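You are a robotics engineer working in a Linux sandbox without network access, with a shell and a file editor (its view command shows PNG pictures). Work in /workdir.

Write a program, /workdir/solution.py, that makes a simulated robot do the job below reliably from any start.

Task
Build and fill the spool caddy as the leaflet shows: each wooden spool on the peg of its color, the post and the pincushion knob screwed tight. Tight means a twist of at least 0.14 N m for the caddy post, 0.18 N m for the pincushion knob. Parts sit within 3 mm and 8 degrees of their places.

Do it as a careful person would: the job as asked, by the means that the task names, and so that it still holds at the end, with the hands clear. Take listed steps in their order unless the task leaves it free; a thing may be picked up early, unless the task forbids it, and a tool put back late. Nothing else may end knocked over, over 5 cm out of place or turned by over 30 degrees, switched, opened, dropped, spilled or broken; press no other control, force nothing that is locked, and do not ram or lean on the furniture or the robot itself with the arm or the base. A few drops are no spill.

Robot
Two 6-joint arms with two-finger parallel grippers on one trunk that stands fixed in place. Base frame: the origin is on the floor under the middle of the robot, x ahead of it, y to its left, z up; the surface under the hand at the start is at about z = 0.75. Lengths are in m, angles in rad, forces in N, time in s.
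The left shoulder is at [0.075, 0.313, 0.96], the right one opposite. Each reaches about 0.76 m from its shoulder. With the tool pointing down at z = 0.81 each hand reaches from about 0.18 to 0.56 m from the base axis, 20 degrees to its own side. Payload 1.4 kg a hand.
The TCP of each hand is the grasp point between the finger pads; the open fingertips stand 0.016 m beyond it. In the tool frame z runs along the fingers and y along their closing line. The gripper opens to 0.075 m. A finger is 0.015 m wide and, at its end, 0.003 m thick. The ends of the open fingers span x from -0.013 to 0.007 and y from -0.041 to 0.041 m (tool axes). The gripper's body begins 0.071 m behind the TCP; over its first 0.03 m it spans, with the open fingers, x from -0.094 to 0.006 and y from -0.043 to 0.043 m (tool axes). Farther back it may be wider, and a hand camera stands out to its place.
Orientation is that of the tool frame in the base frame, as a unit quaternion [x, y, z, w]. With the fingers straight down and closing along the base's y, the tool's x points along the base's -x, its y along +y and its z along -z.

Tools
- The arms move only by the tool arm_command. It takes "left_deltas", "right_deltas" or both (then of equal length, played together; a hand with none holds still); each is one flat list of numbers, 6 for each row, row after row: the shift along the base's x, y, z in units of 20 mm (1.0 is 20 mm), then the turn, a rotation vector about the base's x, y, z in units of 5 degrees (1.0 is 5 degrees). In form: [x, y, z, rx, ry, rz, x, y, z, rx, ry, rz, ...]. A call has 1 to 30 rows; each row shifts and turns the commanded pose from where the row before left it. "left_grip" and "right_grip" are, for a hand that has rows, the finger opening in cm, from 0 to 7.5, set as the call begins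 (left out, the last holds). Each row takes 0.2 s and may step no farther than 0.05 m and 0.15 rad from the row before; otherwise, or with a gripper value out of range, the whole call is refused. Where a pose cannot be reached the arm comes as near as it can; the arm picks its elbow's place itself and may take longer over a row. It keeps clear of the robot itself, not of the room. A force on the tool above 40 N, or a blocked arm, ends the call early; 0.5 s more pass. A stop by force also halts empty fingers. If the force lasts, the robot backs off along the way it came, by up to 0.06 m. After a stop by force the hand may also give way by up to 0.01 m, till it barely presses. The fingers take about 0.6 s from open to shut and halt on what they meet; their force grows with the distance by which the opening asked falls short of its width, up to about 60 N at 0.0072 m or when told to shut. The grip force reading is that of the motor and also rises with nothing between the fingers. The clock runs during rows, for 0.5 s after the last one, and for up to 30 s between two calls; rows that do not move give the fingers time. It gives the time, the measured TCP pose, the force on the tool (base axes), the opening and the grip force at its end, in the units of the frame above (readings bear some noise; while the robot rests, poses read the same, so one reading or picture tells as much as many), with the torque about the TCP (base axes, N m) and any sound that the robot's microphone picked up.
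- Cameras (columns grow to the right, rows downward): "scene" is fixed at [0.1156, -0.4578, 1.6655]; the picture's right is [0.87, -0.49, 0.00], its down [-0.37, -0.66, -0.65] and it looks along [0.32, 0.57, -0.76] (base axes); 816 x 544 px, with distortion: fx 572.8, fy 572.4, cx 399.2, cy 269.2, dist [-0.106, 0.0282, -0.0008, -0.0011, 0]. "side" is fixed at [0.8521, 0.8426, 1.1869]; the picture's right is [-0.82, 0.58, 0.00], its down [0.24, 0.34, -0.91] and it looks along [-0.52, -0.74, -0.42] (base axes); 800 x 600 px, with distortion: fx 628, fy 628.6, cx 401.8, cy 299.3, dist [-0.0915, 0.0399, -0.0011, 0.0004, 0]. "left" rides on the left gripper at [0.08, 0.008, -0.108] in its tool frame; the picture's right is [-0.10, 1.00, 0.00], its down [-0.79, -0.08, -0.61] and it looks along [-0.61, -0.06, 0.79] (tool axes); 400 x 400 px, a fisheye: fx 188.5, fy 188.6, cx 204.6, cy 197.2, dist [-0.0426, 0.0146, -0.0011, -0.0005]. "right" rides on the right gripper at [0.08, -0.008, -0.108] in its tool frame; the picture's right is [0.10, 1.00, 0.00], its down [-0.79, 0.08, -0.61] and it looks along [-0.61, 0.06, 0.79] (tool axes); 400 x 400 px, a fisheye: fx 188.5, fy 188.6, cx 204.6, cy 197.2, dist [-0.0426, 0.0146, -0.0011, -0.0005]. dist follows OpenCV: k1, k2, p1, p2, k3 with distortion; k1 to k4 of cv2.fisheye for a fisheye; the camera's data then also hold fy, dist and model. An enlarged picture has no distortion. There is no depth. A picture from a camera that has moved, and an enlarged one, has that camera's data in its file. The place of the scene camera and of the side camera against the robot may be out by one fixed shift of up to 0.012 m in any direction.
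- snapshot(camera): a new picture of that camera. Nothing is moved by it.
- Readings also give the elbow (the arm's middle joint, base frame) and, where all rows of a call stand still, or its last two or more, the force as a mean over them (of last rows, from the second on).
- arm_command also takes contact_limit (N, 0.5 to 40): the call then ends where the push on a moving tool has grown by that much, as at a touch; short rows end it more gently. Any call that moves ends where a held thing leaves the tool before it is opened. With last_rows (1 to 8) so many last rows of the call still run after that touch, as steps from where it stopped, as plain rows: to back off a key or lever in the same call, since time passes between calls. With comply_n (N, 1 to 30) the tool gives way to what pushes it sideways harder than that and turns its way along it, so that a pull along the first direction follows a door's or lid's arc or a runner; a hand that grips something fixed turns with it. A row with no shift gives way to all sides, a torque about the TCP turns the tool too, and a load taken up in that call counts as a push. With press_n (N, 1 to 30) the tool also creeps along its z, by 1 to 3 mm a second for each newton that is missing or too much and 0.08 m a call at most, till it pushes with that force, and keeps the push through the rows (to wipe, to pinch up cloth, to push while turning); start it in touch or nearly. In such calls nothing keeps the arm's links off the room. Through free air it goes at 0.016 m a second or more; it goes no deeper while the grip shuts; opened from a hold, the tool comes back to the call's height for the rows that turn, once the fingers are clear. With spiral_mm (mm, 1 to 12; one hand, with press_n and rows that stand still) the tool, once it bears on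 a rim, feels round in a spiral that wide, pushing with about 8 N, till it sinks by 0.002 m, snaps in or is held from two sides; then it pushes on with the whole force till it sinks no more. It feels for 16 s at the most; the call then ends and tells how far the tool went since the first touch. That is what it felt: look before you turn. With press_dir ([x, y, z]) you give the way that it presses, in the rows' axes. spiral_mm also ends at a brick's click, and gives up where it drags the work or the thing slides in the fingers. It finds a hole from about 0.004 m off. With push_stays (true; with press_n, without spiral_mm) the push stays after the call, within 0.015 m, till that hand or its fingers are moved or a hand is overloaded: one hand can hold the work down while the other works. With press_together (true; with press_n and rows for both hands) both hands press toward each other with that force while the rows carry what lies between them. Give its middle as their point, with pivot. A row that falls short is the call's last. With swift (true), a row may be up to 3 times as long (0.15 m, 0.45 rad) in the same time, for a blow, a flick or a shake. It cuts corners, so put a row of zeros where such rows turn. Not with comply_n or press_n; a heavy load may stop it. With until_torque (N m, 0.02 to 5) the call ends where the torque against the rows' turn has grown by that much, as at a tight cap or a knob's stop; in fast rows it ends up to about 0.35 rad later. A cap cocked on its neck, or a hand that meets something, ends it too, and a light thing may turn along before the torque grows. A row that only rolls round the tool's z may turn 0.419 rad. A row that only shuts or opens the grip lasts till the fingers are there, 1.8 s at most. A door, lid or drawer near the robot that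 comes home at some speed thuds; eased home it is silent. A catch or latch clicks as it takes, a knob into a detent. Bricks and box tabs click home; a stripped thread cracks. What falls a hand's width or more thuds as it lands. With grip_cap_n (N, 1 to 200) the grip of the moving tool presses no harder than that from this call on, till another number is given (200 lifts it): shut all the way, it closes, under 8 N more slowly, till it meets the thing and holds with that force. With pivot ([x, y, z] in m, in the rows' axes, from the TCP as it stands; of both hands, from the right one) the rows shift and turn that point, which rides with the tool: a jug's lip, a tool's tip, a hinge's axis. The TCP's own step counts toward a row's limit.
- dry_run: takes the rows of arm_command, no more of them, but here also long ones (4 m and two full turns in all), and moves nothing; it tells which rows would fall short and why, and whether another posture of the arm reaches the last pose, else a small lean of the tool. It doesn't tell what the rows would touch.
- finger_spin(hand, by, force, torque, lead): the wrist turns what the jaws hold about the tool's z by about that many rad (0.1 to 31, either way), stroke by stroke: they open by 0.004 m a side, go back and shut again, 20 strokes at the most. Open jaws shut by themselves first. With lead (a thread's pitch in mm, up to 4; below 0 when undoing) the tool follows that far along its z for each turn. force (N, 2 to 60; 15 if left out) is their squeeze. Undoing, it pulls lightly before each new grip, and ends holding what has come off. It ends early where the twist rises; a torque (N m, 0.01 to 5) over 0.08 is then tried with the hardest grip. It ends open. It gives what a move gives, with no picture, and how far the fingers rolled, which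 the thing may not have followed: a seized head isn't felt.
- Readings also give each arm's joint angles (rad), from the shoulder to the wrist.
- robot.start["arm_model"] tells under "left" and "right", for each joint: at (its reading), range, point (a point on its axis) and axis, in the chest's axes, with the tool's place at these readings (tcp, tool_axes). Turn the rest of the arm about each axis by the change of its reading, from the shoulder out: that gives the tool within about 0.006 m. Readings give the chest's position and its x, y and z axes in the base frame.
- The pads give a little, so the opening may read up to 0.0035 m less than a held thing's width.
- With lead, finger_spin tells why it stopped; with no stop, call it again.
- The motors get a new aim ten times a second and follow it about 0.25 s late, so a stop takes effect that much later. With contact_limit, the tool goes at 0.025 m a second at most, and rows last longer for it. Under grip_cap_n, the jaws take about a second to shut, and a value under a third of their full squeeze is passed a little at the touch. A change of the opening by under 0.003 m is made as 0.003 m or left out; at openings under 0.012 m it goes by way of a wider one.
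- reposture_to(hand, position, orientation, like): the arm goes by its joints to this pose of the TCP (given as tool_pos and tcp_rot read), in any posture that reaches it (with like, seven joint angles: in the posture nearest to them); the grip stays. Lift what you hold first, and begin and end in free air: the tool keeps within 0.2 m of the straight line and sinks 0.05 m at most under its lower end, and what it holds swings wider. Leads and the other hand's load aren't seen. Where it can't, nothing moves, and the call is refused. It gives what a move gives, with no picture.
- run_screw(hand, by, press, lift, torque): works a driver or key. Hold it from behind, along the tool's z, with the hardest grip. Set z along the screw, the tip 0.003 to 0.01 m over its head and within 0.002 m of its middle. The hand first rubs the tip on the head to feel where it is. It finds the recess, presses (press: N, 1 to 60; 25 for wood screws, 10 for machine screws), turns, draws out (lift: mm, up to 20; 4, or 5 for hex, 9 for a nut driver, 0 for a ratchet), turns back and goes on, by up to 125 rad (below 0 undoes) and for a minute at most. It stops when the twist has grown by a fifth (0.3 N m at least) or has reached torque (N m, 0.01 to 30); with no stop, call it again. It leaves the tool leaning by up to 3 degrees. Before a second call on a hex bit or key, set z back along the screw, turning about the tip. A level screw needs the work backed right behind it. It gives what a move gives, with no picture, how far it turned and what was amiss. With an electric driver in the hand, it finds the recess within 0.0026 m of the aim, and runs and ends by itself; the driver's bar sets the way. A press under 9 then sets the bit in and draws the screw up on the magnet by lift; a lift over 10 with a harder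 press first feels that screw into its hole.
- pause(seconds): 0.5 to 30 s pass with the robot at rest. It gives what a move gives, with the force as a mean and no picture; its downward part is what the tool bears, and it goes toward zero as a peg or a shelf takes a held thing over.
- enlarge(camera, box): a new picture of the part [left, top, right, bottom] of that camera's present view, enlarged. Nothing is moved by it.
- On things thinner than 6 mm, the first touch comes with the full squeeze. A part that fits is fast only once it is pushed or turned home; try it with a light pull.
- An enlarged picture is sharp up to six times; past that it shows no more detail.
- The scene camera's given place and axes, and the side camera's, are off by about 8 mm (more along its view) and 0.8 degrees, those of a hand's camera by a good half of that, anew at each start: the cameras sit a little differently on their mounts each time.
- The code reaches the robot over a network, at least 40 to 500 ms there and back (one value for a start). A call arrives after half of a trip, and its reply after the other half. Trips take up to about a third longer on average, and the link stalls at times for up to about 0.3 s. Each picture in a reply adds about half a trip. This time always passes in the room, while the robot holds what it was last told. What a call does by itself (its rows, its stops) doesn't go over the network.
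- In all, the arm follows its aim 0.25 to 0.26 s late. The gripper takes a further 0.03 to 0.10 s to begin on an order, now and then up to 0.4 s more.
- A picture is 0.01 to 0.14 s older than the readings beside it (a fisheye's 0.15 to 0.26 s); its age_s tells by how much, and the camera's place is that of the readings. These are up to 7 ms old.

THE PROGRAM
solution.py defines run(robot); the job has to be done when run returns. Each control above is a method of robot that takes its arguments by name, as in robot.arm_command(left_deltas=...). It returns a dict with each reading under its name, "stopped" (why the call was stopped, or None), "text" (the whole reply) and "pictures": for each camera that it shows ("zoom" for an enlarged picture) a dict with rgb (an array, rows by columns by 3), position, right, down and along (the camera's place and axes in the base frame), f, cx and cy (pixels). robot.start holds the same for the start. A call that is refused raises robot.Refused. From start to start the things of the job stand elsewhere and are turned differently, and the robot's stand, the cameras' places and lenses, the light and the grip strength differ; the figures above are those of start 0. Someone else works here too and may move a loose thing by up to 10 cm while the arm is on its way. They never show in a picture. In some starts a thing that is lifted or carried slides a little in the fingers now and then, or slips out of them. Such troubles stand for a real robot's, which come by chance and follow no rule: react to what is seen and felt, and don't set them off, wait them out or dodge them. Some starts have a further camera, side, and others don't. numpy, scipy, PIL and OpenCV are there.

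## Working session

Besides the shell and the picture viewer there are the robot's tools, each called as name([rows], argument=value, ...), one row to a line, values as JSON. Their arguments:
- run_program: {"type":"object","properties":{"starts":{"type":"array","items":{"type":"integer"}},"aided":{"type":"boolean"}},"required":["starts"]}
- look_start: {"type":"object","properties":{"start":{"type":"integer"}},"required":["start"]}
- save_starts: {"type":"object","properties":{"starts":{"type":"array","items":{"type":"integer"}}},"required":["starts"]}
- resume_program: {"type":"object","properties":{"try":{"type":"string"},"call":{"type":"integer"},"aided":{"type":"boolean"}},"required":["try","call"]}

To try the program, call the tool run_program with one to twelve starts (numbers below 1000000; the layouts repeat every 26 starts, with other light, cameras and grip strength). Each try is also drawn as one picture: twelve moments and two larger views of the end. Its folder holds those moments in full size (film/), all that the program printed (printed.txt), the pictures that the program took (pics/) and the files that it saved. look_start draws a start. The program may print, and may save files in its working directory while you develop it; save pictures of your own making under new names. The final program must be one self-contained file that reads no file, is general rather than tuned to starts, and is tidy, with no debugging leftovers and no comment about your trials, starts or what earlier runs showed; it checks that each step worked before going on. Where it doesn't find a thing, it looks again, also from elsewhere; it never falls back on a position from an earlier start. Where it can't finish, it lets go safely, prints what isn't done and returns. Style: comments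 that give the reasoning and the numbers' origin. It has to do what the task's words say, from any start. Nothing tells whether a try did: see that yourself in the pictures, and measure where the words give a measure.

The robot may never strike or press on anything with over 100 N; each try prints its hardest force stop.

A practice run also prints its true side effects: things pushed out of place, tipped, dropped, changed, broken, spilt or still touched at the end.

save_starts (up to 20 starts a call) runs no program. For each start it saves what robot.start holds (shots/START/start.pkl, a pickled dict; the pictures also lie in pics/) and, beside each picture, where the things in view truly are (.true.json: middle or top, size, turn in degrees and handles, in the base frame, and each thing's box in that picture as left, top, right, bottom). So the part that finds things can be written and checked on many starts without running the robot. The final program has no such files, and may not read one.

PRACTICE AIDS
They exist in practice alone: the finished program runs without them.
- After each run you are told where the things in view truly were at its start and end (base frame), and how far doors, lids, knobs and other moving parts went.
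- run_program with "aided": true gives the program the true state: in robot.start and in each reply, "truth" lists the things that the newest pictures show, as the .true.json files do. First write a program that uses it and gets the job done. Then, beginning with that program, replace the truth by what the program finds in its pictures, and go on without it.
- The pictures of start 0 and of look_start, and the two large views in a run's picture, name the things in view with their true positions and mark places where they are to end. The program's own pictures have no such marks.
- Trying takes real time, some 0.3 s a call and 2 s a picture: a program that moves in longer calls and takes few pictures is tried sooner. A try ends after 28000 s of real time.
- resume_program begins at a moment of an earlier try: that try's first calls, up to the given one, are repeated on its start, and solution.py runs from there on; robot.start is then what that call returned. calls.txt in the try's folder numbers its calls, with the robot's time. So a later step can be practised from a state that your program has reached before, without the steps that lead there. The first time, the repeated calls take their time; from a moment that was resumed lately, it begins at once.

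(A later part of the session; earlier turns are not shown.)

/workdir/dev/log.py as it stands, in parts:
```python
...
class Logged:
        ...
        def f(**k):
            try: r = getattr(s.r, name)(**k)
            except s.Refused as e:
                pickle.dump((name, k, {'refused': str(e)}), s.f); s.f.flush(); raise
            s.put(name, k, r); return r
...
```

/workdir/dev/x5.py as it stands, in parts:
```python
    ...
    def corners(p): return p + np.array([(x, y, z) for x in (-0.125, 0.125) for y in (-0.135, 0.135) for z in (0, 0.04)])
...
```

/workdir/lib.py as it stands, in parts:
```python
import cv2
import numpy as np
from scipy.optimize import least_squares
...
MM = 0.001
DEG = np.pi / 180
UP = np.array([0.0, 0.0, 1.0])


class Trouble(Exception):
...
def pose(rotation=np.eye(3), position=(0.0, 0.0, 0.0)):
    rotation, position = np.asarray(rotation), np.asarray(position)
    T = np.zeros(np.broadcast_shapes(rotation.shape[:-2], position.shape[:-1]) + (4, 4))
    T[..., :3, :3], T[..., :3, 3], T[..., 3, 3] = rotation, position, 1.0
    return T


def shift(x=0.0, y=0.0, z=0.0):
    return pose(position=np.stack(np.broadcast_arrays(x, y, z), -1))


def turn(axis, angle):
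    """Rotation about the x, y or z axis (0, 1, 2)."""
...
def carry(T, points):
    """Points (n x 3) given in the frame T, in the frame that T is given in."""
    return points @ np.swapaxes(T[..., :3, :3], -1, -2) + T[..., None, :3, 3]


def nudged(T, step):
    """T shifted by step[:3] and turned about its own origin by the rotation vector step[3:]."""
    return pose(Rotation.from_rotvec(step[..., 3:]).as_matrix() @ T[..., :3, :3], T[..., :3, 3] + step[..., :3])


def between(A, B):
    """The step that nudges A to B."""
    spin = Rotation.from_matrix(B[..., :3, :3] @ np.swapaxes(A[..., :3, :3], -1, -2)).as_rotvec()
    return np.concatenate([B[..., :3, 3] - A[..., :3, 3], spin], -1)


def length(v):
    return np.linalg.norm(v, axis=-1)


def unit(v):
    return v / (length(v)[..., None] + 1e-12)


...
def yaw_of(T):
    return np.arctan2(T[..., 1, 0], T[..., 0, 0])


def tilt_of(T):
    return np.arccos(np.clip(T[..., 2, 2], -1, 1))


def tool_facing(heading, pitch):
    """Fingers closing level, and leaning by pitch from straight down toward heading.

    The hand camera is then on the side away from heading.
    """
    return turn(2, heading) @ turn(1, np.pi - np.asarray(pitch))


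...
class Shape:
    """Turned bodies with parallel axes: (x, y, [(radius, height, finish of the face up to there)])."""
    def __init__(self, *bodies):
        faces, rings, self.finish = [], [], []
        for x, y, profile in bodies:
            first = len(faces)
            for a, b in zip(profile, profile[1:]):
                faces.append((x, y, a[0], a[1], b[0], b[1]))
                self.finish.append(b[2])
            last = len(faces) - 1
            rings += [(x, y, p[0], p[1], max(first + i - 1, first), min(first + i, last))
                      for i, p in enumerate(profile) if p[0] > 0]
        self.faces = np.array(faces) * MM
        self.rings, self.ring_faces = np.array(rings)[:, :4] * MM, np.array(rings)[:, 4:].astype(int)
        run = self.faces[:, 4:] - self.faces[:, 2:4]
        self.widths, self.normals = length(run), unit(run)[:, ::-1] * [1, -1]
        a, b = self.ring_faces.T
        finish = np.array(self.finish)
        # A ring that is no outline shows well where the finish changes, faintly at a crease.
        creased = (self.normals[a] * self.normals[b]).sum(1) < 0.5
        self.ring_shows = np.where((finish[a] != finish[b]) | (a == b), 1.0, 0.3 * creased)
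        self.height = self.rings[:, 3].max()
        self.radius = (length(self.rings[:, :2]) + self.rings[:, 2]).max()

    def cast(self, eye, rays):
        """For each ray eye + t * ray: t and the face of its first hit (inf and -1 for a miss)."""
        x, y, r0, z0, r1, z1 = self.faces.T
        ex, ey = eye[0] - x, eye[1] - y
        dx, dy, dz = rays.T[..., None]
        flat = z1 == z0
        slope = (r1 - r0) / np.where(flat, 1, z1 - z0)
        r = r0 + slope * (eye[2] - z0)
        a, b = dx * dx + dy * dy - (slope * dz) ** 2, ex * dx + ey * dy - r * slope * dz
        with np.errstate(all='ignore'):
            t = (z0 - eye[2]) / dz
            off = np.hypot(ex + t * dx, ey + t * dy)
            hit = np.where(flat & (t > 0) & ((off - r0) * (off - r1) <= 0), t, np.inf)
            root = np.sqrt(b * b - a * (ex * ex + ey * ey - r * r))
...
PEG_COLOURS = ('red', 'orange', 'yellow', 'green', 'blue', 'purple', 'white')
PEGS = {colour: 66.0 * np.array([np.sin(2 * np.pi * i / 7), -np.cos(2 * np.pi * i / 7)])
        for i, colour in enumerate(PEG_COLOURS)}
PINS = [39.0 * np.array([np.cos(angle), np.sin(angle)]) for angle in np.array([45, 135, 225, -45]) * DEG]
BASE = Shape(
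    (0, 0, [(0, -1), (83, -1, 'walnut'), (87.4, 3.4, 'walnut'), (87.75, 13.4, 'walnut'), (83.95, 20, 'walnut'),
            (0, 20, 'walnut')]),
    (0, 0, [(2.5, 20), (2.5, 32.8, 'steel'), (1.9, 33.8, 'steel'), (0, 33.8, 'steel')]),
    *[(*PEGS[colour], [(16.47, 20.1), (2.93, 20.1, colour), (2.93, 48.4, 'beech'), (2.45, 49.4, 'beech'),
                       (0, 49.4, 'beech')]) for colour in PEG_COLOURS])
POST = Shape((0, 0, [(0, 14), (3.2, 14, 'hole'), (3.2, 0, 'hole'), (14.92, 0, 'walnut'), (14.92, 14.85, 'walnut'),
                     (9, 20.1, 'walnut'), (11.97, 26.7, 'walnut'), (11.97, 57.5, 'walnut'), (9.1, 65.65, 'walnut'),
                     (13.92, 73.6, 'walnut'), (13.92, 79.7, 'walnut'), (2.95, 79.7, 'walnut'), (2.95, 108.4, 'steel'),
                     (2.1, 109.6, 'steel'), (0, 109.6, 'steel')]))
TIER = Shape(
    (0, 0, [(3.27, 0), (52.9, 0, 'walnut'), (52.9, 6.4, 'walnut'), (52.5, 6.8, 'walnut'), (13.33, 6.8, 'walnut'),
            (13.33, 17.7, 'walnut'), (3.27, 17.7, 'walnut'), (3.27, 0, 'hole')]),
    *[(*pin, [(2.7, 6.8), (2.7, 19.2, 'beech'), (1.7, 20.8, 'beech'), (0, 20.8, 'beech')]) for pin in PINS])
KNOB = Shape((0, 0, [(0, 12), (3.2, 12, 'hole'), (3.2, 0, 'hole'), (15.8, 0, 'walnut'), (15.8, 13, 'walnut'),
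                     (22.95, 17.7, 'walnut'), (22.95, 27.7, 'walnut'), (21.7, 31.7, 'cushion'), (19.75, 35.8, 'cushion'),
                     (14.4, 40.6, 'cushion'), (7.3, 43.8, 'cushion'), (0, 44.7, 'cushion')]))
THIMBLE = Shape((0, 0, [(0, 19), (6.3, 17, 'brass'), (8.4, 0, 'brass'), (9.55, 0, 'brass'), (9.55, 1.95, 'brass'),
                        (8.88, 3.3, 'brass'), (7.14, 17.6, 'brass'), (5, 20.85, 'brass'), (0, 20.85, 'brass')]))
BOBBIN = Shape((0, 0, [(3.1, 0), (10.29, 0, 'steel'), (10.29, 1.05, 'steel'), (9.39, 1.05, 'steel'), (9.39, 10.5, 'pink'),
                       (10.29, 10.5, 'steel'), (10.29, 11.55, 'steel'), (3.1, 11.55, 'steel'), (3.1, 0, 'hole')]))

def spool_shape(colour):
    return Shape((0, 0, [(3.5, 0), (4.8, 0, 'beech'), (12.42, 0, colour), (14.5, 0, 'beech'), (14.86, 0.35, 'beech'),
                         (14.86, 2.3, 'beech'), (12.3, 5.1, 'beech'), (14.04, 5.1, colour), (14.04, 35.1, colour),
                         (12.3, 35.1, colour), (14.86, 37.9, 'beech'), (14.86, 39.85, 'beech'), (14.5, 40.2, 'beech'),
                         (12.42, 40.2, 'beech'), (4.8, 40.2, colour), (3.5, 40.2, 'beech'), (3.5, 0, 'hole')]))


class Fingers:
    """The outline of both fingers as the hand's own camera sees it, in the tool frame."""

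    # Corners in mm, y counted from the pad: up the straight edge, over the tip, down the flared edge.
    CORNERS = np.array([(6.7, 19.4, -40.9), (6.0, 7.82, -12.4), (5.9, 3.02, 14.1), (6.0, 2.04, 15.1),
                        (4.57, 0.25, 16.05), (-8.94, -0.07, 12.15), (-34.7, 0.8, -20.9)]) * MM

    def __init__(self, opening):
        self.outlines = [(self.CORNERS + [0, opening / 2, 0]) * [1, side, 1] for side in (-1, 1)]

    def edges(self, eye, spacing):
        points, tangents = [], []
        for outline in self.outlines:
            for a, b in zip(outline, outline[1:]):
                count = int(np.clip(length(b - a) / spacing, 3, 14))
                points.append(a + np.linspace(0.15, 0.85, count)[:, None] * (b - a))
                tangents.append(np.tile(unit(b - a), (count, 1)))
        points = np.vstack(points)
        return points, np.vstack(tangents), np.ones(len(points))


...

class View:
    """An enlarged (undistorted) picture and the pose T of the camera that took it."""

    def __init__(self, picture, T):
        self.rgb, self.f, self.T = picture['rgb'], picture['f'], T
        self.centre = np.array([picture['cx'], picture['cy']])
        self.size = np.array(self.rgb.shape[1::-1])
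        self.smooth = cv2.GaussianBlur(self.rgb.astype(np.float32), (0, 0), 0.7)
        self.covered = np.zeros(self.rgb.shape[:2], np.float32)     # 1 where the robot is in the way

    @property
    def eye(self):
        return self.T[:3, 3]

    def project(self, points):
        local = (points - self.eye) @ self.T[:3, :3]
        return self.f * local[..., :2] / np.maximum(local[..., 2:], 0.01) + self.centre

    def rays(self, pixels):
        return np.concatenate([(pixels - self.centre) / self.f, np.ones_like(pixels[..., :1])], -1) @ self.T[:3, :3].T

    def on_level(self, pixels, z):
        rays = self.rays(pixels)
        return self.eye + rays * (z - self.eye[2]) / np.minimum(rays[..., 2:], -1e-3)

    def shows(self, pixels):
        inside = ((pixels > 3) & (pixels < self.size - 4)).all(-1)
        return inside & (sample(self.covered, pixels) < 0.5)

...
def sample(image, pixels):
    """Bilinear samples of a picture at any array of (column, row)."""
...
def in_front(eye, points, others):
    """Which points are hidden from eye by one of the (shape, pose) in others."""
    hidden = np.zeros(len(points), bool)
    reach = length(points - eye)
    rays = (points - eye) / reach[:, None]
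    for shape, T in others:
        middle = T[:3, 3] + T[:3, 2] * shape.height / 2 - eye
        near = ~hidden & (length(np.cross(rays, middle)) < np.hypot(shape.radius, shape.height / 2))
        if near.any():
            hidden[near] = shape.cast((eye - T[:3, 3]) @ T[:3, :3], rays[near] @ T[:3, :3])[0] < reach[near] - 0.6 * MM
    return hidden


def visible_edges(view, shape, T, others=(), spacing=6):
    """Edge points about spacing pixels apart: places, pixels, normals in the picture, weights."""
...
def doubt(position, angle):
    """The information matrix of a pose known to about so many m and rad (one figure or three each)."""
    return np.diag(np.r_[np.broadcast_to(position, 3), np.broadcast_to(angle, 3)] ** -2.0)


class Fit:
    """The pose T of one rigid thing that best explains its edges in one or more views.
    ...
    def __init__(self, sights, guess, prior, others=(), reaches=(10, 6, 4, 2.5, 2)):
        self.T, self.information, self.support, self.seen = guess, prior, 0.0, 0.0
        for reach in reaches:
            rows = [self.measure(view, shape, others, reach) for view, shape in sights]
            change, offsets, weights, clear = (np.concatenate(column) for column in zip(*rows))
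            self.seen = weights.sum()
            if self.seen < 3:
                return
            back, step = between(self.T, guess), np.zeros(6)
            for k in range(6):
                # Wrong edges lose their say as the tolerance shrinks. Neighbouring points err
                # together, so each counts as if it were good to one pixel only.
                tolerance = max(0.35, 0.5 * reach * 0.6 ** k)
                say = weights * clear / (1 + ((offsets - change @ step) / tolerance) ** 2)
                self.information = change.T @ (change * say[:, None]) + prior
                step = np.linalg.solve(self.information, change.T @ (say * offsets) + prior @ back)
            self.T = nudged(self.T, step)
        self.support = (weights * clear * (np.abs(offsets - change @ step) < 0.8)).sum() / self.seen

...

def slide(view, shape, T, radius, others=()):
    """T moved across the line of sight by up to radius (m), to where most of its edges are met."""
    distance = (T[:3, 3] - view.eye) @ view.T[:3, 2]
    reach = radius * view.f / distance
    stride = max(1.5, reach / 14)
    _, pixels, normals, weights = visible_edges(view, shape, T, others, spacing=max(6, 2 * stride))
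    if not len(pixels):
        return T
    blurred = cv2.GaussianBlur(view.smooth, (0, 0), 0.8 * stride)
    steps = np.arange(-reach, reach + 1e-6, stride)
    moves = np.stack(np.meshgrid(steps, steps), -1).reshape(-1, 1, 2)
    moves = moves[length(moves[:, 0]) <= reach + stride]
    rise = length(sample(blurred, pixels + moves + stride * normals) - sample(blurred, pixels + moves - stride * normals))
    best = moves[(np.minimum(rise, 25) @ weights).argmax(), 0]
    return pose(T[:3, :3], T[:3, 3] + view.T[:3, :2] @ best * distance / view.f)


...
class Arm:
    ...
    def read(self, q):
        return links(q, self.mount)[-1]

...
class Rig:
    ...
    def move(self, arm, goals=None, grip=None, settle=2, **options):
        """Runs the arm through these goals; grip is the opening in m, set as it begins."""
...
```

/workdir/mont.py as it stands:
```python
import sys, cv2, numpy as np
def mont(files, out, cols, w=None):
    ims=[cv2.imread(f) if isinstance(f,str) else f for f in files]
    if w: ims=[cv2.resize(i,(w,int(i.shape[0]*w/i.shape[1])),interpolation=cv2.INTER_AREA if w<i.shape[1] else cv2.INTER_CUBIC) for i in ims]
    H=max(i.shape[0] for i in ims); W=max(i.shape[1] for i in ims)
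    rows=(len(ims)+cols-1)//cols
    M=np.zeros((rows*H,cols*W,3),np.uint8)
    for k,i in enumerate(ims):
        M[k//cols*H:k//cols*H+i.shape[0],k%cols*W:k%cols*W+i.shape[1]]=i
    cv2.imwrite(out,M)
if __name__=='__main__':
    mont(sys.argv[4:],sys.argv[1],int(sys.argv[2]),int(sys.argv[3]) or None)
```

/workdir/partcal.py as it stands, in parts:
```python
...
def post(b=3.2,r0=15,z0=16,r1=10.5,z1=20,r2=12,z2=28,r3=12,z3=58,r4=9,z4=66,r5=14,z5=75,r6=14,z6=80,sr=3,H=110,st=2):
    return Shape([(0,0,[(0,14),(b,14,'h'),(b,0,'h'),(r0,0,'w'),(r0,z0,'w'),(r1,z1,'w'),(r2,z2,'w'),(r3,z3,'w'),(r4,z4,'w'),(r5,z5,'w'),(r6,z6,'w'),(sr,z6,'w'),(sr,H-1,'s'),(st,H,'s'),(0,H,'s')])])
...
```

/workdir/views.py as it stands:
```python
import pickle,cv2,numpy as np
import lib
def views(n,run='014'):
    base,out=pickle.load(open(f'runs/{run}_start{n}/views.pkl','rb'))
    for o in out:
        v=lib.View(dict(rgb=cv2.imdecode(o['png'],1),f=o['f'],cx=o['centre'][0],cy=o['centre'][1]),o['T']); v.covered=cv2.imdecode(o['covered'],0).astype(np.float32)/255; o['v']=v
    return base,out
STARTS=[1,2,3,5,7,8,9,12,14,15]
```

```bash
cd /workdir
python3 - <<'E'
import re
p='src/10_geometry.py'; s=open(p).read()
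s=s.replace('''    return pose(Rotation.from_rotvec(step[..., 3:]).as_matrix() @ T[..., :3, :3], T[..., :3, 3] + step[..., :3])
''','''    spin = Rotation.from_rotvec(step[..., 3:].reshape(-1, 3)).as_matrix().reshape(step.shape[:-1] + (3, 3))
    return pose(spin @ T[..., :3, :3], T[..., :3, 3] + step[..., :3])
''')
s=s.replace('''    spin = Rotation.from_matrix(B[..., :3, :3] @ np.swapaxes(A[..., :3, :3], -1, -2)).as_rotvec()
    return np.concatenate([B[..., :3, 3] - A[..., :3, 3], spin], -1)
''','''    move, spin = B[..., :3, 3] - A[..., :3, 3], B[..., :3, :3] @ np.swapaxes(A[..., :3, :3], -1, -2)
    return np.concatenate([move, Rotation.from_matrix(spin.reshape(-1, 3, 3)).as_rotvec().reshape(move.shape)], -1)
''')
s=s.replace('''UP = np.array([0.0, 0.0, 1.0])
''','''UP = np.array([0.0, 0.0, 1.0])
TABLE = 0.75        # height of the table top, from the task
''')
s=s.replace('''def tool_facing(''','''def heading_of(v):
    return np.arctan2(v[..., 1], v[..., 0])


def on_table(T):
    """T set level on the table; its place and yaw stay."""
    return shift(*T[:2, 3], TABLE) @ turn(2, yaw_of(T))


def about(point, T):
    """The motion T, made about this point in place of the origin."""
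    return pose(position=point) @ T @ pose(position=-point)


def grid(*axes):
    """All combinations of the given values, as one flat array for each."""
    return [values.ravel() for values in np.meshgrid(*axes, indexing='ij')]


def ball(centre, radius):
    """Points that span a ball."""
    return centre + radius * np.r_[np.eye(3), -np.eye(3)]


def tool_facing(''')
s=s.replace("import cv2\n","from dataclasses import dataclass\nfrom functools import cached_property\n\nimport cv2\n")
open(p,'w').write(s)

p='src/20_shapes.py'; s=open(p).read()
s=s.replace('''        faces, rings, self.finish = [], [], []
''','''        self.bodies, faces, rings, finish = bodies, [], [], []
''').replace("self.finish.append(b[2])","finish.append(b[2])")
s=s.replace('''        finish = np.array(self.finish)
''','''        self.finish = finish = np.array(finish)
''')
s=s.replace('''        self.radius = (length(self.rings[:, :2]) + self.rings[:, 2]).max()
''','''        self.radius = (length(self.rings[:, :2]) + self.rings[:, 2]).max()
        self.span = np.hypot(self.radius, self.height / 2)
        c, s = np.cos(np.arange(16) * np.pi / 8), np.sin(np.arange(16) * np.pi / 8)
        self.rims = np.vstack([np.c_[x + r * c, y + r * s, z + 0 * c] for x, y, r, z in self.rings])

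    def middle(self, T):
        return T[..., :3, 3] + T[..., :3, 2] * self.height / 2

    def placed(self, middle, heading=0.0, tilt=0.0):
        """The pose that has its middle there and its axis leaning by tilt toward heading."""
        return pose(position=middle) @ turn(2, heading) @ turn(1, tilt) @ shift(z=-self.height / 2)

    def raised(self, by):
        return [(x, y, [(r, z + by, *finish) for r, z, *finish in profile]) for x, y, profile in self.bodies]
''')
s=s.replace('''

def spool_shape(colour):''','''
# What a held part is lined up with, once the post is in the base and the tier on the post.
BASE_WITH_POST = Shape(*BASE.bodies, *POST.raised(20))
TIER_WITH_STUD = Shape(*TIER.bodies, *POST.raised(-79.7))


def spool_shape(colour):''')
i=s.index('class Fingers:')
s=s[:i]+'''@dataclass(eq=False)
class Kind:
    name: str
    shape: Shape
    colour: str                 # the finish by which it is spotted
    bulk: list                  # cylinders that hold it: (x, y, radius, from, to), in mm
    grips: list = ()            # where the pads may take it, best first: (height, width), in mm
    girth: float = 0.0          # what the open fingers have to pass, in mm
    either_end: bool = False    # it is the same upside down
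    support: float = 0.5        # share of its edges that a true sighting shows at least


# Grip heights keep the fingertips, which reach 8 mm below the pads' middle, off what the part
# stands on. Walnut on walnut and steel on the grey table show few edges, hence the lower shares.
BASE_KIND = Kind('caddy base', BASE, 'walnut', [(0, 0, 88, 0, 19), (0, 0, 2.5, 20, 34)]
                 + [(*peg, 3, 20, 49.4) for peg in PEGS.values()])
POST_KIND = Kind('caddy post', POST, 'walnut', [(0, 0, 15, 0, 18), (0, 0, 12, 18, 70), (0, 0, 14, 70, 80), (0, 0, 3, 80, 110)],
                 [(48, 24), (35, 24), (76, 27.8)], 30)
TIER_KIND = Kind('upper tier', TIER, 'walnut', [(0, 0, 53, 0, 5.8), (0, 0, 13.3, 6.8, 17.7)]
                 + [(*pin, 2.7, 6.8, 20.8) for pin in PINS], [(16.3, 26.7)], 26.7, support=0.45)
KNOB_KIND = Kind('pincushion knob', KNOB, 'cushion', [(0, 0, 16, 0, 15), (0, 0, 23, 15, 33), (0, 0, 18, 33, 44)],
                 [(24, 45.9)], 46, support=0.35)
BOBBIN_KIND = Kind('bobbin', BOBBIN, 'pink', [(0, 0, 10.3, 0, 11.6)], [(9.5, 20.6)], 20.6, True, 0.4)
THIMBLE_KIND = Kind('thimble', THIMBLE, 'brass', [(0, 0, 9.5, 0, 4), (0, 0, 8.5, 4, 20.9)], [(12, 16.2), (10, 16.8)], 19)
SPOOL_KINDS = {colour: Kind(f'{colour} spool', spool_shape(colour), colour, [(0, 0, 14.9, 0, 40.2)],
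                            [(27, 29.2), (20, 28.6), (34, 29.7)], 29.7, True) for colour in PEG_COLOURS}


class Outline:
    """Straight edges, as lines through lists of corners."""

    def __init__(self, *outlines):
        self.outlines = outlines

    def edges(self, eye, spacing):
        points, tangents = [], []
        for outline in self.outlines:
            for a, b in zip(outline, outline[1:]):
                count = int(np.clip(length(b - a) / spacing, 3, 14))
                points.append(a + np.linspace(0.15, 0.85, count)[:, None] * (b - a))
                tangents.append(np.tile(unit(b - a), (count, 1)))
        points = np.vstack(points)
        return points, np.vstack(tangents), np.ones(len(points))


# The two boards that parts come on, and the leaflet: an A3 sheet that leans back on a stand.
BOARD_HALF, BOARD_HEIGHT = 0.095, 0.009
BOARD = Outline(np.array([(1, 1, 1), (1, -1, 1), (-1, -1, 1), (-1, 1, 1), (1, 1, 1)]) * [BOARD_HALF, BOARD_HALF, BOARD_HEIGHT])
SHEET = shift(z=0.0045) @ turn(1, -60 * DEG) @ shift(x=0.15)      # its middle, from that of its foot
SHEET_HALF = np.array([0.15, 0.21, 0.0])
LEAFLET = Outline(carry(SHEET, np.array([(1, 1, 0), (1, -1, 0), (-1, -1, 0), (-1, 1, 0), (1, 1, 0)]) * SHEET_HALF))

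# A finger's outline as the hand's own camera sees it, in the tool frame (mm, y from the pad):
# along the straight edge to the tip, and back along the flared edge.
FINGER = np.array([(6.7, 19.4, -40.9), (6.0, 7.82, -12.4), (5.9, 3.02, 14.1), (6.0, 2.04, 15.1),
                   (4.57, 0.25, 16.05), (-8.94, -0.07, 12.15), (-34.7, 0.8, -20.9)]) * MM


def both_fingers(points, opening):
    return [(points + [0, opening / 2, 0]) * [1, side, 1] for side in (-1, 1)]
'''
open(p,'w').write(s)

p='src/30_vision.py'; s=open(p).read()
s=s.replace('''class View:
''','''# Colours as log(red / green) and log(green / blue), which light and shade hardly change. Each finish
# lies near a line from its glossy or pale look to its full one: (one end, other end, scatter).
TINTS = {'white': ((-0.02, 0.0), (0.06, 0.12), 0.05), 'board': ((0.13, 0.17), (0.2, 0.31), 0.04),
         'beech': ((0.2, 0.33), (0.32, 0.53), 0.06), 'walnut': ((0.2, 0.1), (0.43, 0.36), 0.05),
         'red': ((0.85, 0.02), (1.15, 0.04), 0.12), 'cushion': ((0.55, 0.01), (1.0, -0.03), 0.08),
         'pink': ((0.42, -0.13), (0.53, 0.0), 0.07), 'orange': ((0.55, 0.54), (0.68, 0.85), 0.1),
         'yellow': ((0.18, 0.95), (0.27, 1.4), 0.13), 'brass': ((0.2, 0.62), (0.33, 0.95), 0.09),
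         'green': ((-0.65, 0.52), (-0.45, 0.45), 0.13), 'blue': ((-0.4, -0.6), (-0.2, -0.4), 0.12),
         'purple': ((0.32, -0.58), (0.37, -0.4), 0.11)}


class View:
''')
s=s.replace('''        self.covered = np.zeros(self.rgb.shape[:2], np.float32)     # 1 where the robot is in the way
''','''        self.covered = np.zeros(self.rgb.shape[:2], np.float32)     # 1 where something is in the way
        self.maps = {}

    @cached_property
    def tint(self):
        return -np.diff(np.log(self.smooth + 12), axis=2)       # the 12 keeps grain in the dark from counting

    def likeness(self, finish):
        """For each pixel, from 0 to 1, how well its colour fits this finish."""
        if finish not in self.maps:
            pale, full, scatter = (np.float32(value) for value in TINTS[finish])
            along = np.clip((self.tint - pale) @ (full - pale) / ((full - pale) @ (full - pale)), 0, 1)
            self.maps[finish] = np.exp(-0.5 * (length(self.tint - pale - along[..., None] * (full - pale)) / scatter) ** 2)
        return self.maps[finish]

    def blurred(self, sigma):
        if sigma not in self.maps:
            self.maps[sigma] = cv2.GaussianBlur(self.smooth, (0, 0), sigma)
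        return self.maps[sigma]
''')
s=s.replace('''    def rays(self, pixels):''','''    def scale(self, point):
        """Pixels to the metre at this point."""
        return self.f / max((point - self.eye) @ self.T[:3, 2], 0.01)

    def rays(self, pixels):''')
s=s.replace('''        middle = T[:3, 3] + T[:3, 2] * shape.height / 2 - eye
        near = ~hidden & (length(np.cross(rays, middle)) < np.hypot(shape.radius, shape.height / 2))
''','''        near = ~hidden & (length(np.cross(rays, shape.middle(T) - eye)) < shape.span)
''')
s=s.replace("tolerance = max(0.35, 0.5 * reach * 0.6 ** k)","tolerance = max(0.35, 0.15 * reach, 0.5 * reach * 0.6 ** k)")
i=s.index('def slide(')
s=s[:i]+'''def colour_spots(view, shape, T, others=()):
    """Pixels spread over what shows of a shape, listed by the finish that should be seen there."""
    outline = view.project(carry(T, shape.rims))
    pixels = np.stack(grid(*np.linspace(outline.min(0), outline.max(0), 18)[1:-1].T), -1)
    rays = view.rays(pixels)
    depth, face = shape.cast((view.eye - T[:3, 3]) @ T[:3, :3], rays @ T[:3, :3])
    seen = (face >= 0) & view.shows(pixels)
    seen[seen] = ~in_front(view.eye, view.eye + rays[seen] * depth[seen, None], others)
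    finish = np.where(seen, shape.finish[face], '')
    return {name: pixels[finish == name] for name in TINTS if name in finish}


def slide(view, shape, T, radius, others=(), stride=None):
    """T moved across the line of sight by up to radius (m), to where edges and colours agree best.

    Also gives that agreement, from 0 to 1. stride is the search's step in pixels.
    """
    scale = view.scale(T[:3, 3])
    stride = stride or max(1.5, round(radius * scale / 7) / 2)
    _, pixels, normals, weights = visible_edges(view, shape, T, others, spacing=max(6, 2 * stride))
    if not len(pixels):
        return T, 0.0
    count = int(radius * scale / stride) + 1
    moves = np.stack(grid(*[stride * np.arange(-count, count + 1)] * 2), -1)
    moves = moves[length(moves) <= stride * count][:, None]
    blurred = view.blurred(0.8 * stride)
    rise = length(sample(blurred, pixels + moves + stride * normals) - sample(blurred, pixels + moves - stride * normals))
    agreement = np.sqrt(np.minimum(rise / 60, 1)) @ weights / weights.sum()
    spots = colour_spots(view, shape, T, others) if isinstance(shape, Shape) else None
    if spots:
        likeness = np.hstack([sample(view.likeness(finish), at + moves) for finish, at in spots.items()])
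        agreement = 0.65 * agreement + 0.35 * likeness.mean(1)
    best = moves[agreement.argmax(), 0]
    return pose(T[:3, :3], T[:3, 3] + view.T[:3, :2] @ best / scale), agreement.max()
'''
open(p,'w').write(s)
E
git init -q 2>/dev/null; cat > .gitignore <<'E'
runs/
shots/
v/
pics/
start0/
*.pkl
__pycache__/
E
rm src/35_colour.py; cat > src/35_finding.py <<'E'


# ---------------------------------------------------------------------------------------------
# Finding things in pictures without knowing where they are.
# ---------------------------------------------------------------------------------------------

def level_map(view, image, centre, count, cell, z):
    """A picture laid flat on the level z, count cells each way from centre: places, values, in sight."""
    steps = np.arange(-count, count + 1) * cell
    places = np.stack(np.meshgrid(centre[0] + steps, centre[1] + steps, [z], indexing='ij'), -1)[:, :, 0]
    pixels = view.project(places)
    shown = view.shows(pixels)
    return places, sample(image, pixels) * shown, shown


def find_base(view, near, radius, others=()):
    """The base's fit within radius of near: by its ring of coloured discs first, then by its edges."""
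    cell, rim = 4 * MM, 17      # the ring's radius is 17 cells
    count = int(radius / cell)
    maps = {}
    for colour in PEG_COLOURS[:-1]:
        places, maps[colour], _ = level_map(view, view.likeness(colour), near, count + rim, cell, TABLE + 0.02)
    # A disc is a round patch with none of its colour around it.
    discs = {colour: cv2.GaussianBlur(m, (0, 0), 2.0) - cv2.GaussianBlur(m, (0, 0), 6.0) for colour, m in maps.items()}
    most, T = 0.5, None
    for yaw in np.arange(0, 360, 6) * DEG:
        votes = 0
        for colour, disc in discs.items():
            i, j = rim + np.round(turn(2, yaw)[:2, :2] @ PEGS[colour] * MM / cell).astype(int)
            votes = votes + np.minimum(disc[i:i + 2 * count + 1, j:j + 2 * count + 1], 0.3)
        i, j = np.unravel_index(votes.argmax(), votes.shape)
        if votes[i, j] > most:
            most, T = votes[i, j], shift(*places[i + rim, j + rim, :2], TABLE) @ turn(2, yaw)
    if T is None:
        return None
    # The camera's tilt may be off by degrees, so the middles of the discs come first.
    seen = []
    for colour, m in maps.items():
        peg = np.r_[PEGS[colour] * MM, 0.02]
        weights = (m > 0.2) * (length(places - carry(T, peg[None])) < 0.026)
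        if weights.sum() > 25:      # half a disc
            seen.append((peg, view.project(places[weights].mean(0))))
    if len(seen) >= 3 and not others:
        pegs, middles = map(np.array, zip(*seen))
        scatter = 1.5 * MM * view.scale(T[:3, 3])

        def misfit(step):
            return np.r_[(view.project(carry(nudged(T, step), pegs)) - middles).ravel() / scatter, step / np.repeat([0.02, 0.07], 3)]
        T = nudged(T, least_squares(misfit, np.zeros(6), loss='soft_l1', x_scale=0.01).x)
    fit = Fit([(view, BASE)], T, doubt(0.02, 0.1), others, reaches=(10, 8, 6, 4, 3, 2, 2))
    return fit if fit.support > 0.4 else None


def find_leaflet(views, base):
    """The pose of the leaflet's foot. It stands behind the base and is paler than what is around it."""
    yaw, behind, aside = grid(heading_of(base[:3, 3]) + np.arange(-90, 91, 3) * DEG, np.arange(0.08, 0.22, 0.01), np.arange(-0.12, 0.121, 0.01))
    poses = shift(*base[:3, 3]) @ turn(2, yaw) @ shift(behind, aside)
    points, tangents, _ = LEAFLET.edges(None, 0.03)
    outward = np.cross(SHEET[:3, 2], tangents)
    paler = 0
    for view in views:
        inside, outside = (view.project(carry(poses, points + side * 0.01 * outward)) for side in (-1, 1))
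        pale = view.blurred(1.0).min(2)
        paler = paler + (np.clip(sample(pale, inside) - sample(pale, outside), -30, 30) * view.shows(inside) * view.shows(outside)).mean(1)
    flat = doubt((0.01, 0.01, 0.002), (0.01, 0.01, 0.05))
    fit = Fit([(view, LEAFLET) for view in views], poses[paler.argmax()], flat, reaches=(8, 6, 4, 3, 2))
    return on_table(fit.T) if fit.support > 0.3 else None


def find_boards(views, base):
    """The poses of the boards around the base: squares of their wood's colour."""
    cell, count = 4 * MM, 140
    maps = [level_map(view, view.likeness('board'), base[:3, 3], count, cell, TABLE + BOARD_HEIGHT) for view in views]
    wood = np.float32(sum(m[1] for m in maps) / np.maximum(sum(m[2] for m in maps), 1))
    yaws = np.arange(0, 90, 3) * DEG
    places = np.stack(np.mgrid[-40:41, -40:41], -1) * cell
    squares = [np.abs(places @ turn(2, yaw)[:2, :2]).max(2) / BOARD_HALF for yaw in yaws]
    fill = np.array([cv2.filter2D(wood, -1, (s < 1) / (s < 1).sum() - (abs(s - 1.1) < 0.1) / (abs(s - 1.1) < 0.1).sum()) for s in squares])
    places, boards = maps[0][0], []
    while fill.max() > 0.2:
        k, i, j = np.unravel_index(fill.argmax(), fill.shape)
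        boards.append(shift(*places[i, j, :2], TABLE) @ turn(2, yaws[k]))
        fill[:, length(places - places[i, j]) < 1.8 * BOARD_HALF] = 0
    return boards


def sightings(view, kind, centre, radius):
    """Where within radius of centre a part of this kind may be: patches of its colour, clearest first."""
    likeness = view.likeness(kind.colour)
    if kind.colour == 'white':
        # The table is of the same tint, but darker.
        pale = view.rgb.min(2)
        around = cv2.medianBlur(pale, 2 * min(int(0.04 * view.scale(centre)), 60) + 1)
        likeness = likeness * np.float32(np.clip((pale / (around + 1.0) - 1.08) / 0.12, 0, 1))
    cell = 1.5 * MM
    places, likeness, _ = level_map(view, likeness, centre, int(radius / cell), cell, TABLE + 0.018)
    size = 0.6 * kind.shape.radius / cell
    patches = cv2.GaussianBlur(likeness, (0, 0), size) - 0.7 * cv2.GaussianBlur(likeness, (0, 0), 2.5 * size)
    found = []
    while len(found) < 3 and patches.max() > 0.05:
        found.append(places.reshape(-1, 3)[patches.argmax()])
        patches[length(places - found[-1]) < 2 * kind.shape.span] = 0
    return found


def convincing(view, kind, fit, others=()):
    """Whether a fit shows enough of the part's edges, and its colour where that should be."""
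    spots = colour_spots(view, kind.shape, fit.T, others).get(kind.colour, ())
    return fit.support > kind.support and fit.seen > 15 and len(spots) > 5 and sample(view.likeness(kind.colour), spots).mean() > 0.3


def refit(view, kind, T, radius, others=(), angle=0.1):
    """The fit of a part that is known to within radius, or None if it is not there."""
    T, _ = slide(view, kind.shape, T, radius, others)
    fit = Fit([(view, kind.shape)], T, doubt(0.006, angle), others)
    return fit if convincing(view, kind, fit, others) else None


def recognise(view, kind, near, radius, others=()):
    """The fit of a part that stands, lies or leans with its middle within radius of near, or None."""
    shape = kind.shape

    def tried(middle, heading, tilt, radius):
        T, agreement = slide(view, shape, shape.placed(middle, heading, tilt), radius, others, stride=4)
        return agreement, shape.middle(T), heading, tilt

    def best(trials, count):
        return sorted(trials, key=lambda trial: -trial[0])[:count]

    # Headings are so fine that a part's ends are at most 4 mm from where they are tried.
    step = min(8 * MM / shape.span, 30 * DEG)
    stances = [(heading, 0) for heading in np.arange(0, np.pi / 2, step if kind is TIER_KIND else 2)]
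    upright = best([tried(near, *stance, radius) for stance in stances], 1)
    fit = refit(view, kind, shape.placed(*upright[0][1:]), 2 * MM, others)
    if fit and fit.support > kind.support + 0.2 or kind is TIER_KIND:
        return fit
    tilts = (45, 90) if kind.either_end else (90,) if kind is POST_KIND else (45, 90, 135)
    fits = [fit]
    for trial in best([tried(near, *stance, radius) for stance in zip(*grid(np.arange(0, 2 * np.pi, step), np.array(tilts) * DEG))], 3):
        for size in step * np.array([0.5, 0.5, 0.25, 0.12]):
            _, middle, heading, tilt = trial
            trial = best([tried(middle, heading + i * size, tilt + j * size, 3 * MM) for i, j in zip(*grid((0, -1, 1), (0, -1, 1)))], 1)[0]
        fits.append(refit(view, kind, shape.placed(*trial[1:]), 2 * MM, others))
    return max(filter(None, fits), key=lambda fit: fit.support, default=None)
E
cat > lab2.py <<'E'
from lib import *
import lib, time
from views import views, STARTS
from mont import mont
np.set_printoptions(precision=2, suppress=True, linewidth=200)
def kind_of(name):
    w=name.split()[0]
    return SPOOL_KINDS.get(w) or {'caddy post':POST_KIND,'upper caddy tier':TIER_KIND,'pincushion knob':KNOB_KIND,'brass thimble':THIMBLE_KIND,'pink-wound steel bobbin':BOBBIN_KIND}.get(name)
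def draw(view, items, k=1):
    im = cv2.resize(view.rgb[..., ::-1], None, fx=k, fy=k, interpolation=cv2.INTER_CUBIC)
    for shape, T in items:
        for u in visible_edges(view, shape, T, [i for i in items if i[1] is not T and hasattr(i[0], 'cast')], 5)[1]:
            cv2.circle(im, tuple(np.round(((u + 0.5) * k - 0.5) * 16).astype(int).tolist()), 14, (255, 255, 0), -1, cv2.LINE_AA, 4)
    return im
E
cat > t11.py <<'E'
from lab2 import *
import sys
bad=[]
for n in map(int,sys.argv[1:]):
    base,out=views(n); line=[]
    for o in out:
        if o['kind']!='close' or o['cam']=='scene': continue
        t=o['thing']; k=kind_of(t['name'])
        if not k: continue
        v=o['v']; c=np.array(t['centre']); near=v.on_level(v.project(c+np.random.default_rng(1).uniform(-.004,.004,3)),TABLE+0.018)
        t0=time.time(); f=recognise(v,k,near,0.008+0.4*k.shape.span); dt=time.time()-t0
        if f:
            e=(k.shape.middle(f.T)-c)*1000; tl=tilt_of(f.T)/DEG; tt=t['tilt']
            if k.either_end: tl=min(tl,180-tl); tt=min(tt,180-tt)
            wrong=length(e)>7 or abs(tl-tt)>8
        if not f or wrong:
            print(n,k.name,t['tilt'],o['cam'],(e,round(tl),round(f.support,2)) if f else None); bad.append(draw(v,[(k.shape,f.T)] if f else []))
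        else: line.append((length(e),f.support,dt))
    line=np.array(line); print(n,'ok',len(line),'mean',line.mean(0),'max',line.max(0),'minsup',line[:,1].min())
if bad: mont(bad[:18],'v/a%s.png'%sys.argv[1],6,250)
E
python3 build.py; export OMP_NUM_THREADS=1 OPENBLAS_NUM_THREADS=1; (python3 t11.py 1 2 3 5 7 > v/o1.txt 2>&1 &  python3 t11.py 8 9 12 14 15 > v/o2.txt 2>&1; wait); cat v/o1.txt v/o2.txt
```

```text
978 lines
/workdir/t11.py:19: RuntimeWarning: Mean of empty slice.
  line=np.array(line); print(n,'ok',len(line),'mean',line.mean(0),'max',line.max(0),'minsup',line[:,1].min())
numpy/_core/_methods.py:144: RuntimeWarning: invalid value encountered in scalar divide
  ret = ret.dtype.type(ret / rcount)
1 caddy post 91 left (array([-14.01,  -2.04,   2.62]), 90, np.float64(0.69))
1 green spool 0 left (array([-14.37,   2.39,   0.12]), 0, np.float64(0.94))
1 white spool 0 left (array([-13.87,   1.5 ,   1.86]), 0, np.float64(0.94))
1 purple spool 0 left (array([-13.91,   1.62,   0.93]), 0, np.float64(0.95))
1 yellow spool 0 left (array([-13.76,   1.48,   0.62]), 0, np.float64(0.81))
1 orange spool 0 left (array([-13.9 ,   1.42,   1.63]), 0, np.float64(0.92))
1 red spool 58 left (array([-13.97,  -0.65,   0.27]), 59, np.float64(0.92))
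1 blue spool 0 left (array([-13.67,  -1.33,   0.16]), 0, np.float64(0.98))
1 upper tier 0 right (array([-12.93,  -2.29,   0.95]), 2, np.float64(0.58))
1 bobbin 0 right (array([-14.46,  -3.57,  -0.86]), 2, np.float64(0.62))
1 bobbin 0 right (array([-15.51,  -2.93,   1.35]), 0, np.float64(0.62))
1 thimble 0 right (array([-13.56,  -3.33,   2.01]), 1, np.float64(0.86))
1 pincushion knob 0 right (array([-15.81,  -3.81,   2.77]), 1, np.float64(0.59))
1 bobbin 0 right (array([-15.45,  -3.91,   1.36]), 3, np.float64(0.69))
Traceback (most recent call last):
  File "/workdir/t11.py", line 19, in <module>
    line=np.array(line); print(n,'ok',len(line),'mean',line.mean(0),'max',line.max(0),'minsup',line[:,1].min())
                                                                          ~~~~~~~~^^^
ValueError: zero-size array to reduction operation maximum which has no identity
8 ok 14 mean [4.26 0.8  0.45] max [5.03 0.95 2.98] minsup 0.49066555608199247
9 purple spool 90 left (array([-7.93,  2.35,  0.42]), 87, np.float64(0.87))
9 red spool 0 left (array([-8.09,  2.81,  0.57]), 0, np.float64(0.93))
9 green spool 0 left None
9 white spool 0 left (array([-6.9 ,  1.13,  1.38]), 1, np.float64(0.91))
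9 yellow spool 0 left (array([-6.66,  2.03,  1.02]), 0, np.float64(0.86))
9 caddy post 91 left (array([-6.81,  2.39,  1.22]), 91, np.float64(0.77))
9 blue spool 0 left (array([-7.92,  4.33,  1.21]), 0, np.float64(0.93))
9 upper tier 0 right None
9 ok 6 mean [5.16 0.76 0.04] max [6.67 0.95 0.07] minsup 0.60378855536258
12 purple spool 0 left (array([-0.42,  7.28,  0.37]), 0, np.float64(0.9))
12 yellow spool 0 left (array([0.1 , 7.85, 0.03]), 0, np.float64(0.92))
12 red spool 0 left (array([-2.71,  7.71, -0.04]), 0, np.float64(0.9))
12 caddy post 91 left None
12 blue spool 0 left (array([ 0.46,  8.24, -0.58]), 0, np.float64(0.91))
12 bobbin 0 left (array([ 2.09, 12.08, -0.9 ]), 0, np.float64(0.69))
12 thimble 0 left (array([4.07, 9.65, 0.72]), 0, np.float64(0.8))
12 pincushion knob 0 left (array([ 4.  ,  8.96, -0.14]), 4, np.float64(0.71))
12 upper tier 0 left (array([ 2.63, 10.14, -0.77]), 0, np.float64(0.75))
12 bobbin 90 left (array([ 4.36, 11.63, -0.51]), 90, np.float64(0.79))
12 bobbin 0 left (array([ 3.71, 10.15, -1.45]), 0, np.float64(0.64))
12 ok 3 mean [6.58 0.93 0.06] max [6.95 0.98 0.07] minsup 0.8980093747483605
14 blue spool 0 left (array([-13.67,   3.85,   1.36]), 0, np.float64(0.9))
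14 green spool 90 left (array([-13.63,   8.5 ,  -0.13]), 90, np.float64(0.86))
14 orange spool 0 left (array([-13.29,   8.36,  -0.53]), 0, np.float64(0.79))
14 caddy post 91 left (array([-12.5 ,   9.17,  -1.53]), 91, np.float64(0.5))
14 white spool 0 left None
14 purple spool 0 left None
14 yellow spool 0 left None
14 red spool 90 right (array([-9.44,  6.46,  1.76]), 90, np.float64(0.89))
14 upper tier 0 right (array([-5.35,  6.29,  1.77]), 0, np.float64(0.77))
14 bobbin 0 right (array([-3.66,  6.22,  0.1 ]), 1, np.float64(0.63))
14 bobbin 0 right (array([-3.68,  6.61,  0.93]), 0, np.float64(0.64))
14 thimble 0 right (array([-3.56,  7.63, -0.25]), 1, np.float64(0.74))
14 pincushion knob 0 right (array([-4.47,  9.79,  1.42]), 0, np.float64(0.57))
14 ok 1 mean [6.52 0.75 0.03] max [6.52 0.75 0.03] minsup 0.74821022140999
15 ok 14 mean [2.07 0.77 0.49] max [3.55 0.93 1.98] minsup 0.5324055036899655
```

```bash
cd /workdir && cat > t11.py <<'E'
from lab2 import *
import sys
bad=[]; cam=sys.argv[1]
for n in map(int,sys.argv[2:]):
    base,out=views(n); line=[]; tb=[t for o in out for t in o.get('truth',[]) if t['name']=='caddy base'][0]; off=np.r_[base[:2,3]-tb['centre'][:2],0]
    for o in out:
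        if o['kind']!='close' or (o['cam']=='scene')!=(cam=='scene'): continue
        t=o['thing']; k=kind_of(t['name'])
        if not k: continue
        v=o['v']; c=np.array(t['centre'])+off; near=v.on_level(v.project(c+np.random.default_rng(1).uniform(-.004,.004,3)),TABLE+0.018)
        t0=time.time(); f=recognise(v,k,near,0.008+0.4*k.shape.span); dt=time.time()-t0
        if f:
            e=(k.shape.middle(f.T)-c)*1000; tl=tilt_of(f.T)/DEG; tt=t['tilt']
            if k.either_end: tl=min(tl,180-tl); tt=min(tt,180-tt)
            wrong=length(e)>9 or abs(tl-tt)>8
        if not f or wrong:
            print(n,k.name,t['tilt'],o['cam'],(e,round(tl),round(f.support,2)) if f else None); bad.append(draw(v,[(k.shape,f.T)] if f else []))
        else: line.append((length(e),f.support,dt))
    line=np.array(line); print(n,'ok',len(line),'mean',line.mean(0),'max',line.max(0),'minsup',line[:,1].min().round(2))
if bad: mont(bad[:18],'v/a%s.png'%sys.argv[2],6,250)
E
export OMP_NUM_THREADS=1 OPENBLAS_NUM_THREADS=1; (python3 t11.py wrist 1 2 3 5 7 8 9 12 14 15 > v/o1.txt 2>&1 &  python3 t11.py scene 2 1 3 5 7 8 9 12 14 15 > v/o2.txt 2>&1; wait); cat v/o1.txt v/o2.txt; python3 mont.py v/a.png 1 0 v/a1.png v/a2.png
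```

```text
1 ok 14 mean [3.11 0.81 0.21] max [5.51 0.98 1.13] minsup 0.59
2 blue spool 62 left None
2 ok 13 mean [1.83 0.8  0.23] max [3.58 0.99 0.86] minsup 0.55
3 ok 14 mean [1.9  0.75 0.46] max [2.7  0.96 2.07] minsup 0.5
5 ok 14 mean [1.61 0.77 0.44] max [3.02 0.93 1.49] minsup 0.51
7 green spool 0 left (array([  4.32,  14.67, -10.42]), 3, np.float64(0.55))
7 bobbin 0 right None
7 bobbin 90 right None
7 ok 10 mean [3.06 0.83 0.12] max [5.46 0.93 0.7 ] minsup 0.6
8 ok 14 mean [0.9  0.81 0.35] max [1.39 0.95 2.22] minsup 0.51
9 ok 14 mean [2.05 0.81 0.22] max [3.7  0.95 1.06] minsup 0.6
12 bobbin 90 left None
12 ok 13 mean [2.92 0.83 0.14] max [4.9  0.98 1.07] minsup 0.64
14 ok 14 mean [4.41 0.75 0.35] max [7.57 0.9  1.62] minsup 0.51
15 ok 14 mean [1.9  0.77 0.43] max [3.31 0.93 1.68] minsup 0.53
2 pincushion knob 0 scene None
2 ok 13 mean [2.61 0.79 1.1 ] max [4.22 0.94 4.21] minsup 0.53
1 ok 14 mean [2.52 0.73 2.03] max [ 4.63  0.88 12.51] minsup 0.45
3 ok 14 mean [2.54 0.7  2.03] max [7.95 0.92 7.02] minsup 0.48
5 ok 14 mean [2.61 0.7  1.47] max [4.64 0.88 6.86] minsup 0.41
7 ok 14 mean [2.47 0.82 0.65] max [4.1  0.95 3.07] minsup 0.63
8 bobbin 0 scene None
8 ok 13 mean [1.83 0.77 1.26] max [2.83 0.87 6.77] minsup 0.54
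9 bobbin 0 scene None
9 bobbin 0 scene None
9 ok 12 mean [2.11 0.77 2.41] max [2.79 0.92 8.62] minsup 0.49
12 ok 14 mean [3.68 0.78 1.17] max [6.08 0.88 9.18] minsup 0.47
14 pincushion knob 0 scene None
14 bobbin 0 scene None
14 ok 12 mean [4.29 0.7  1.97] max [6.51 0.85 8.45] minsup 0.55
15 white spool 0 scene None
15 blue spool 0 scene None
15 ok 12 mean [2.41 0.71 1.95] max [4.02 0.9  7.81] minsup 0.4
```

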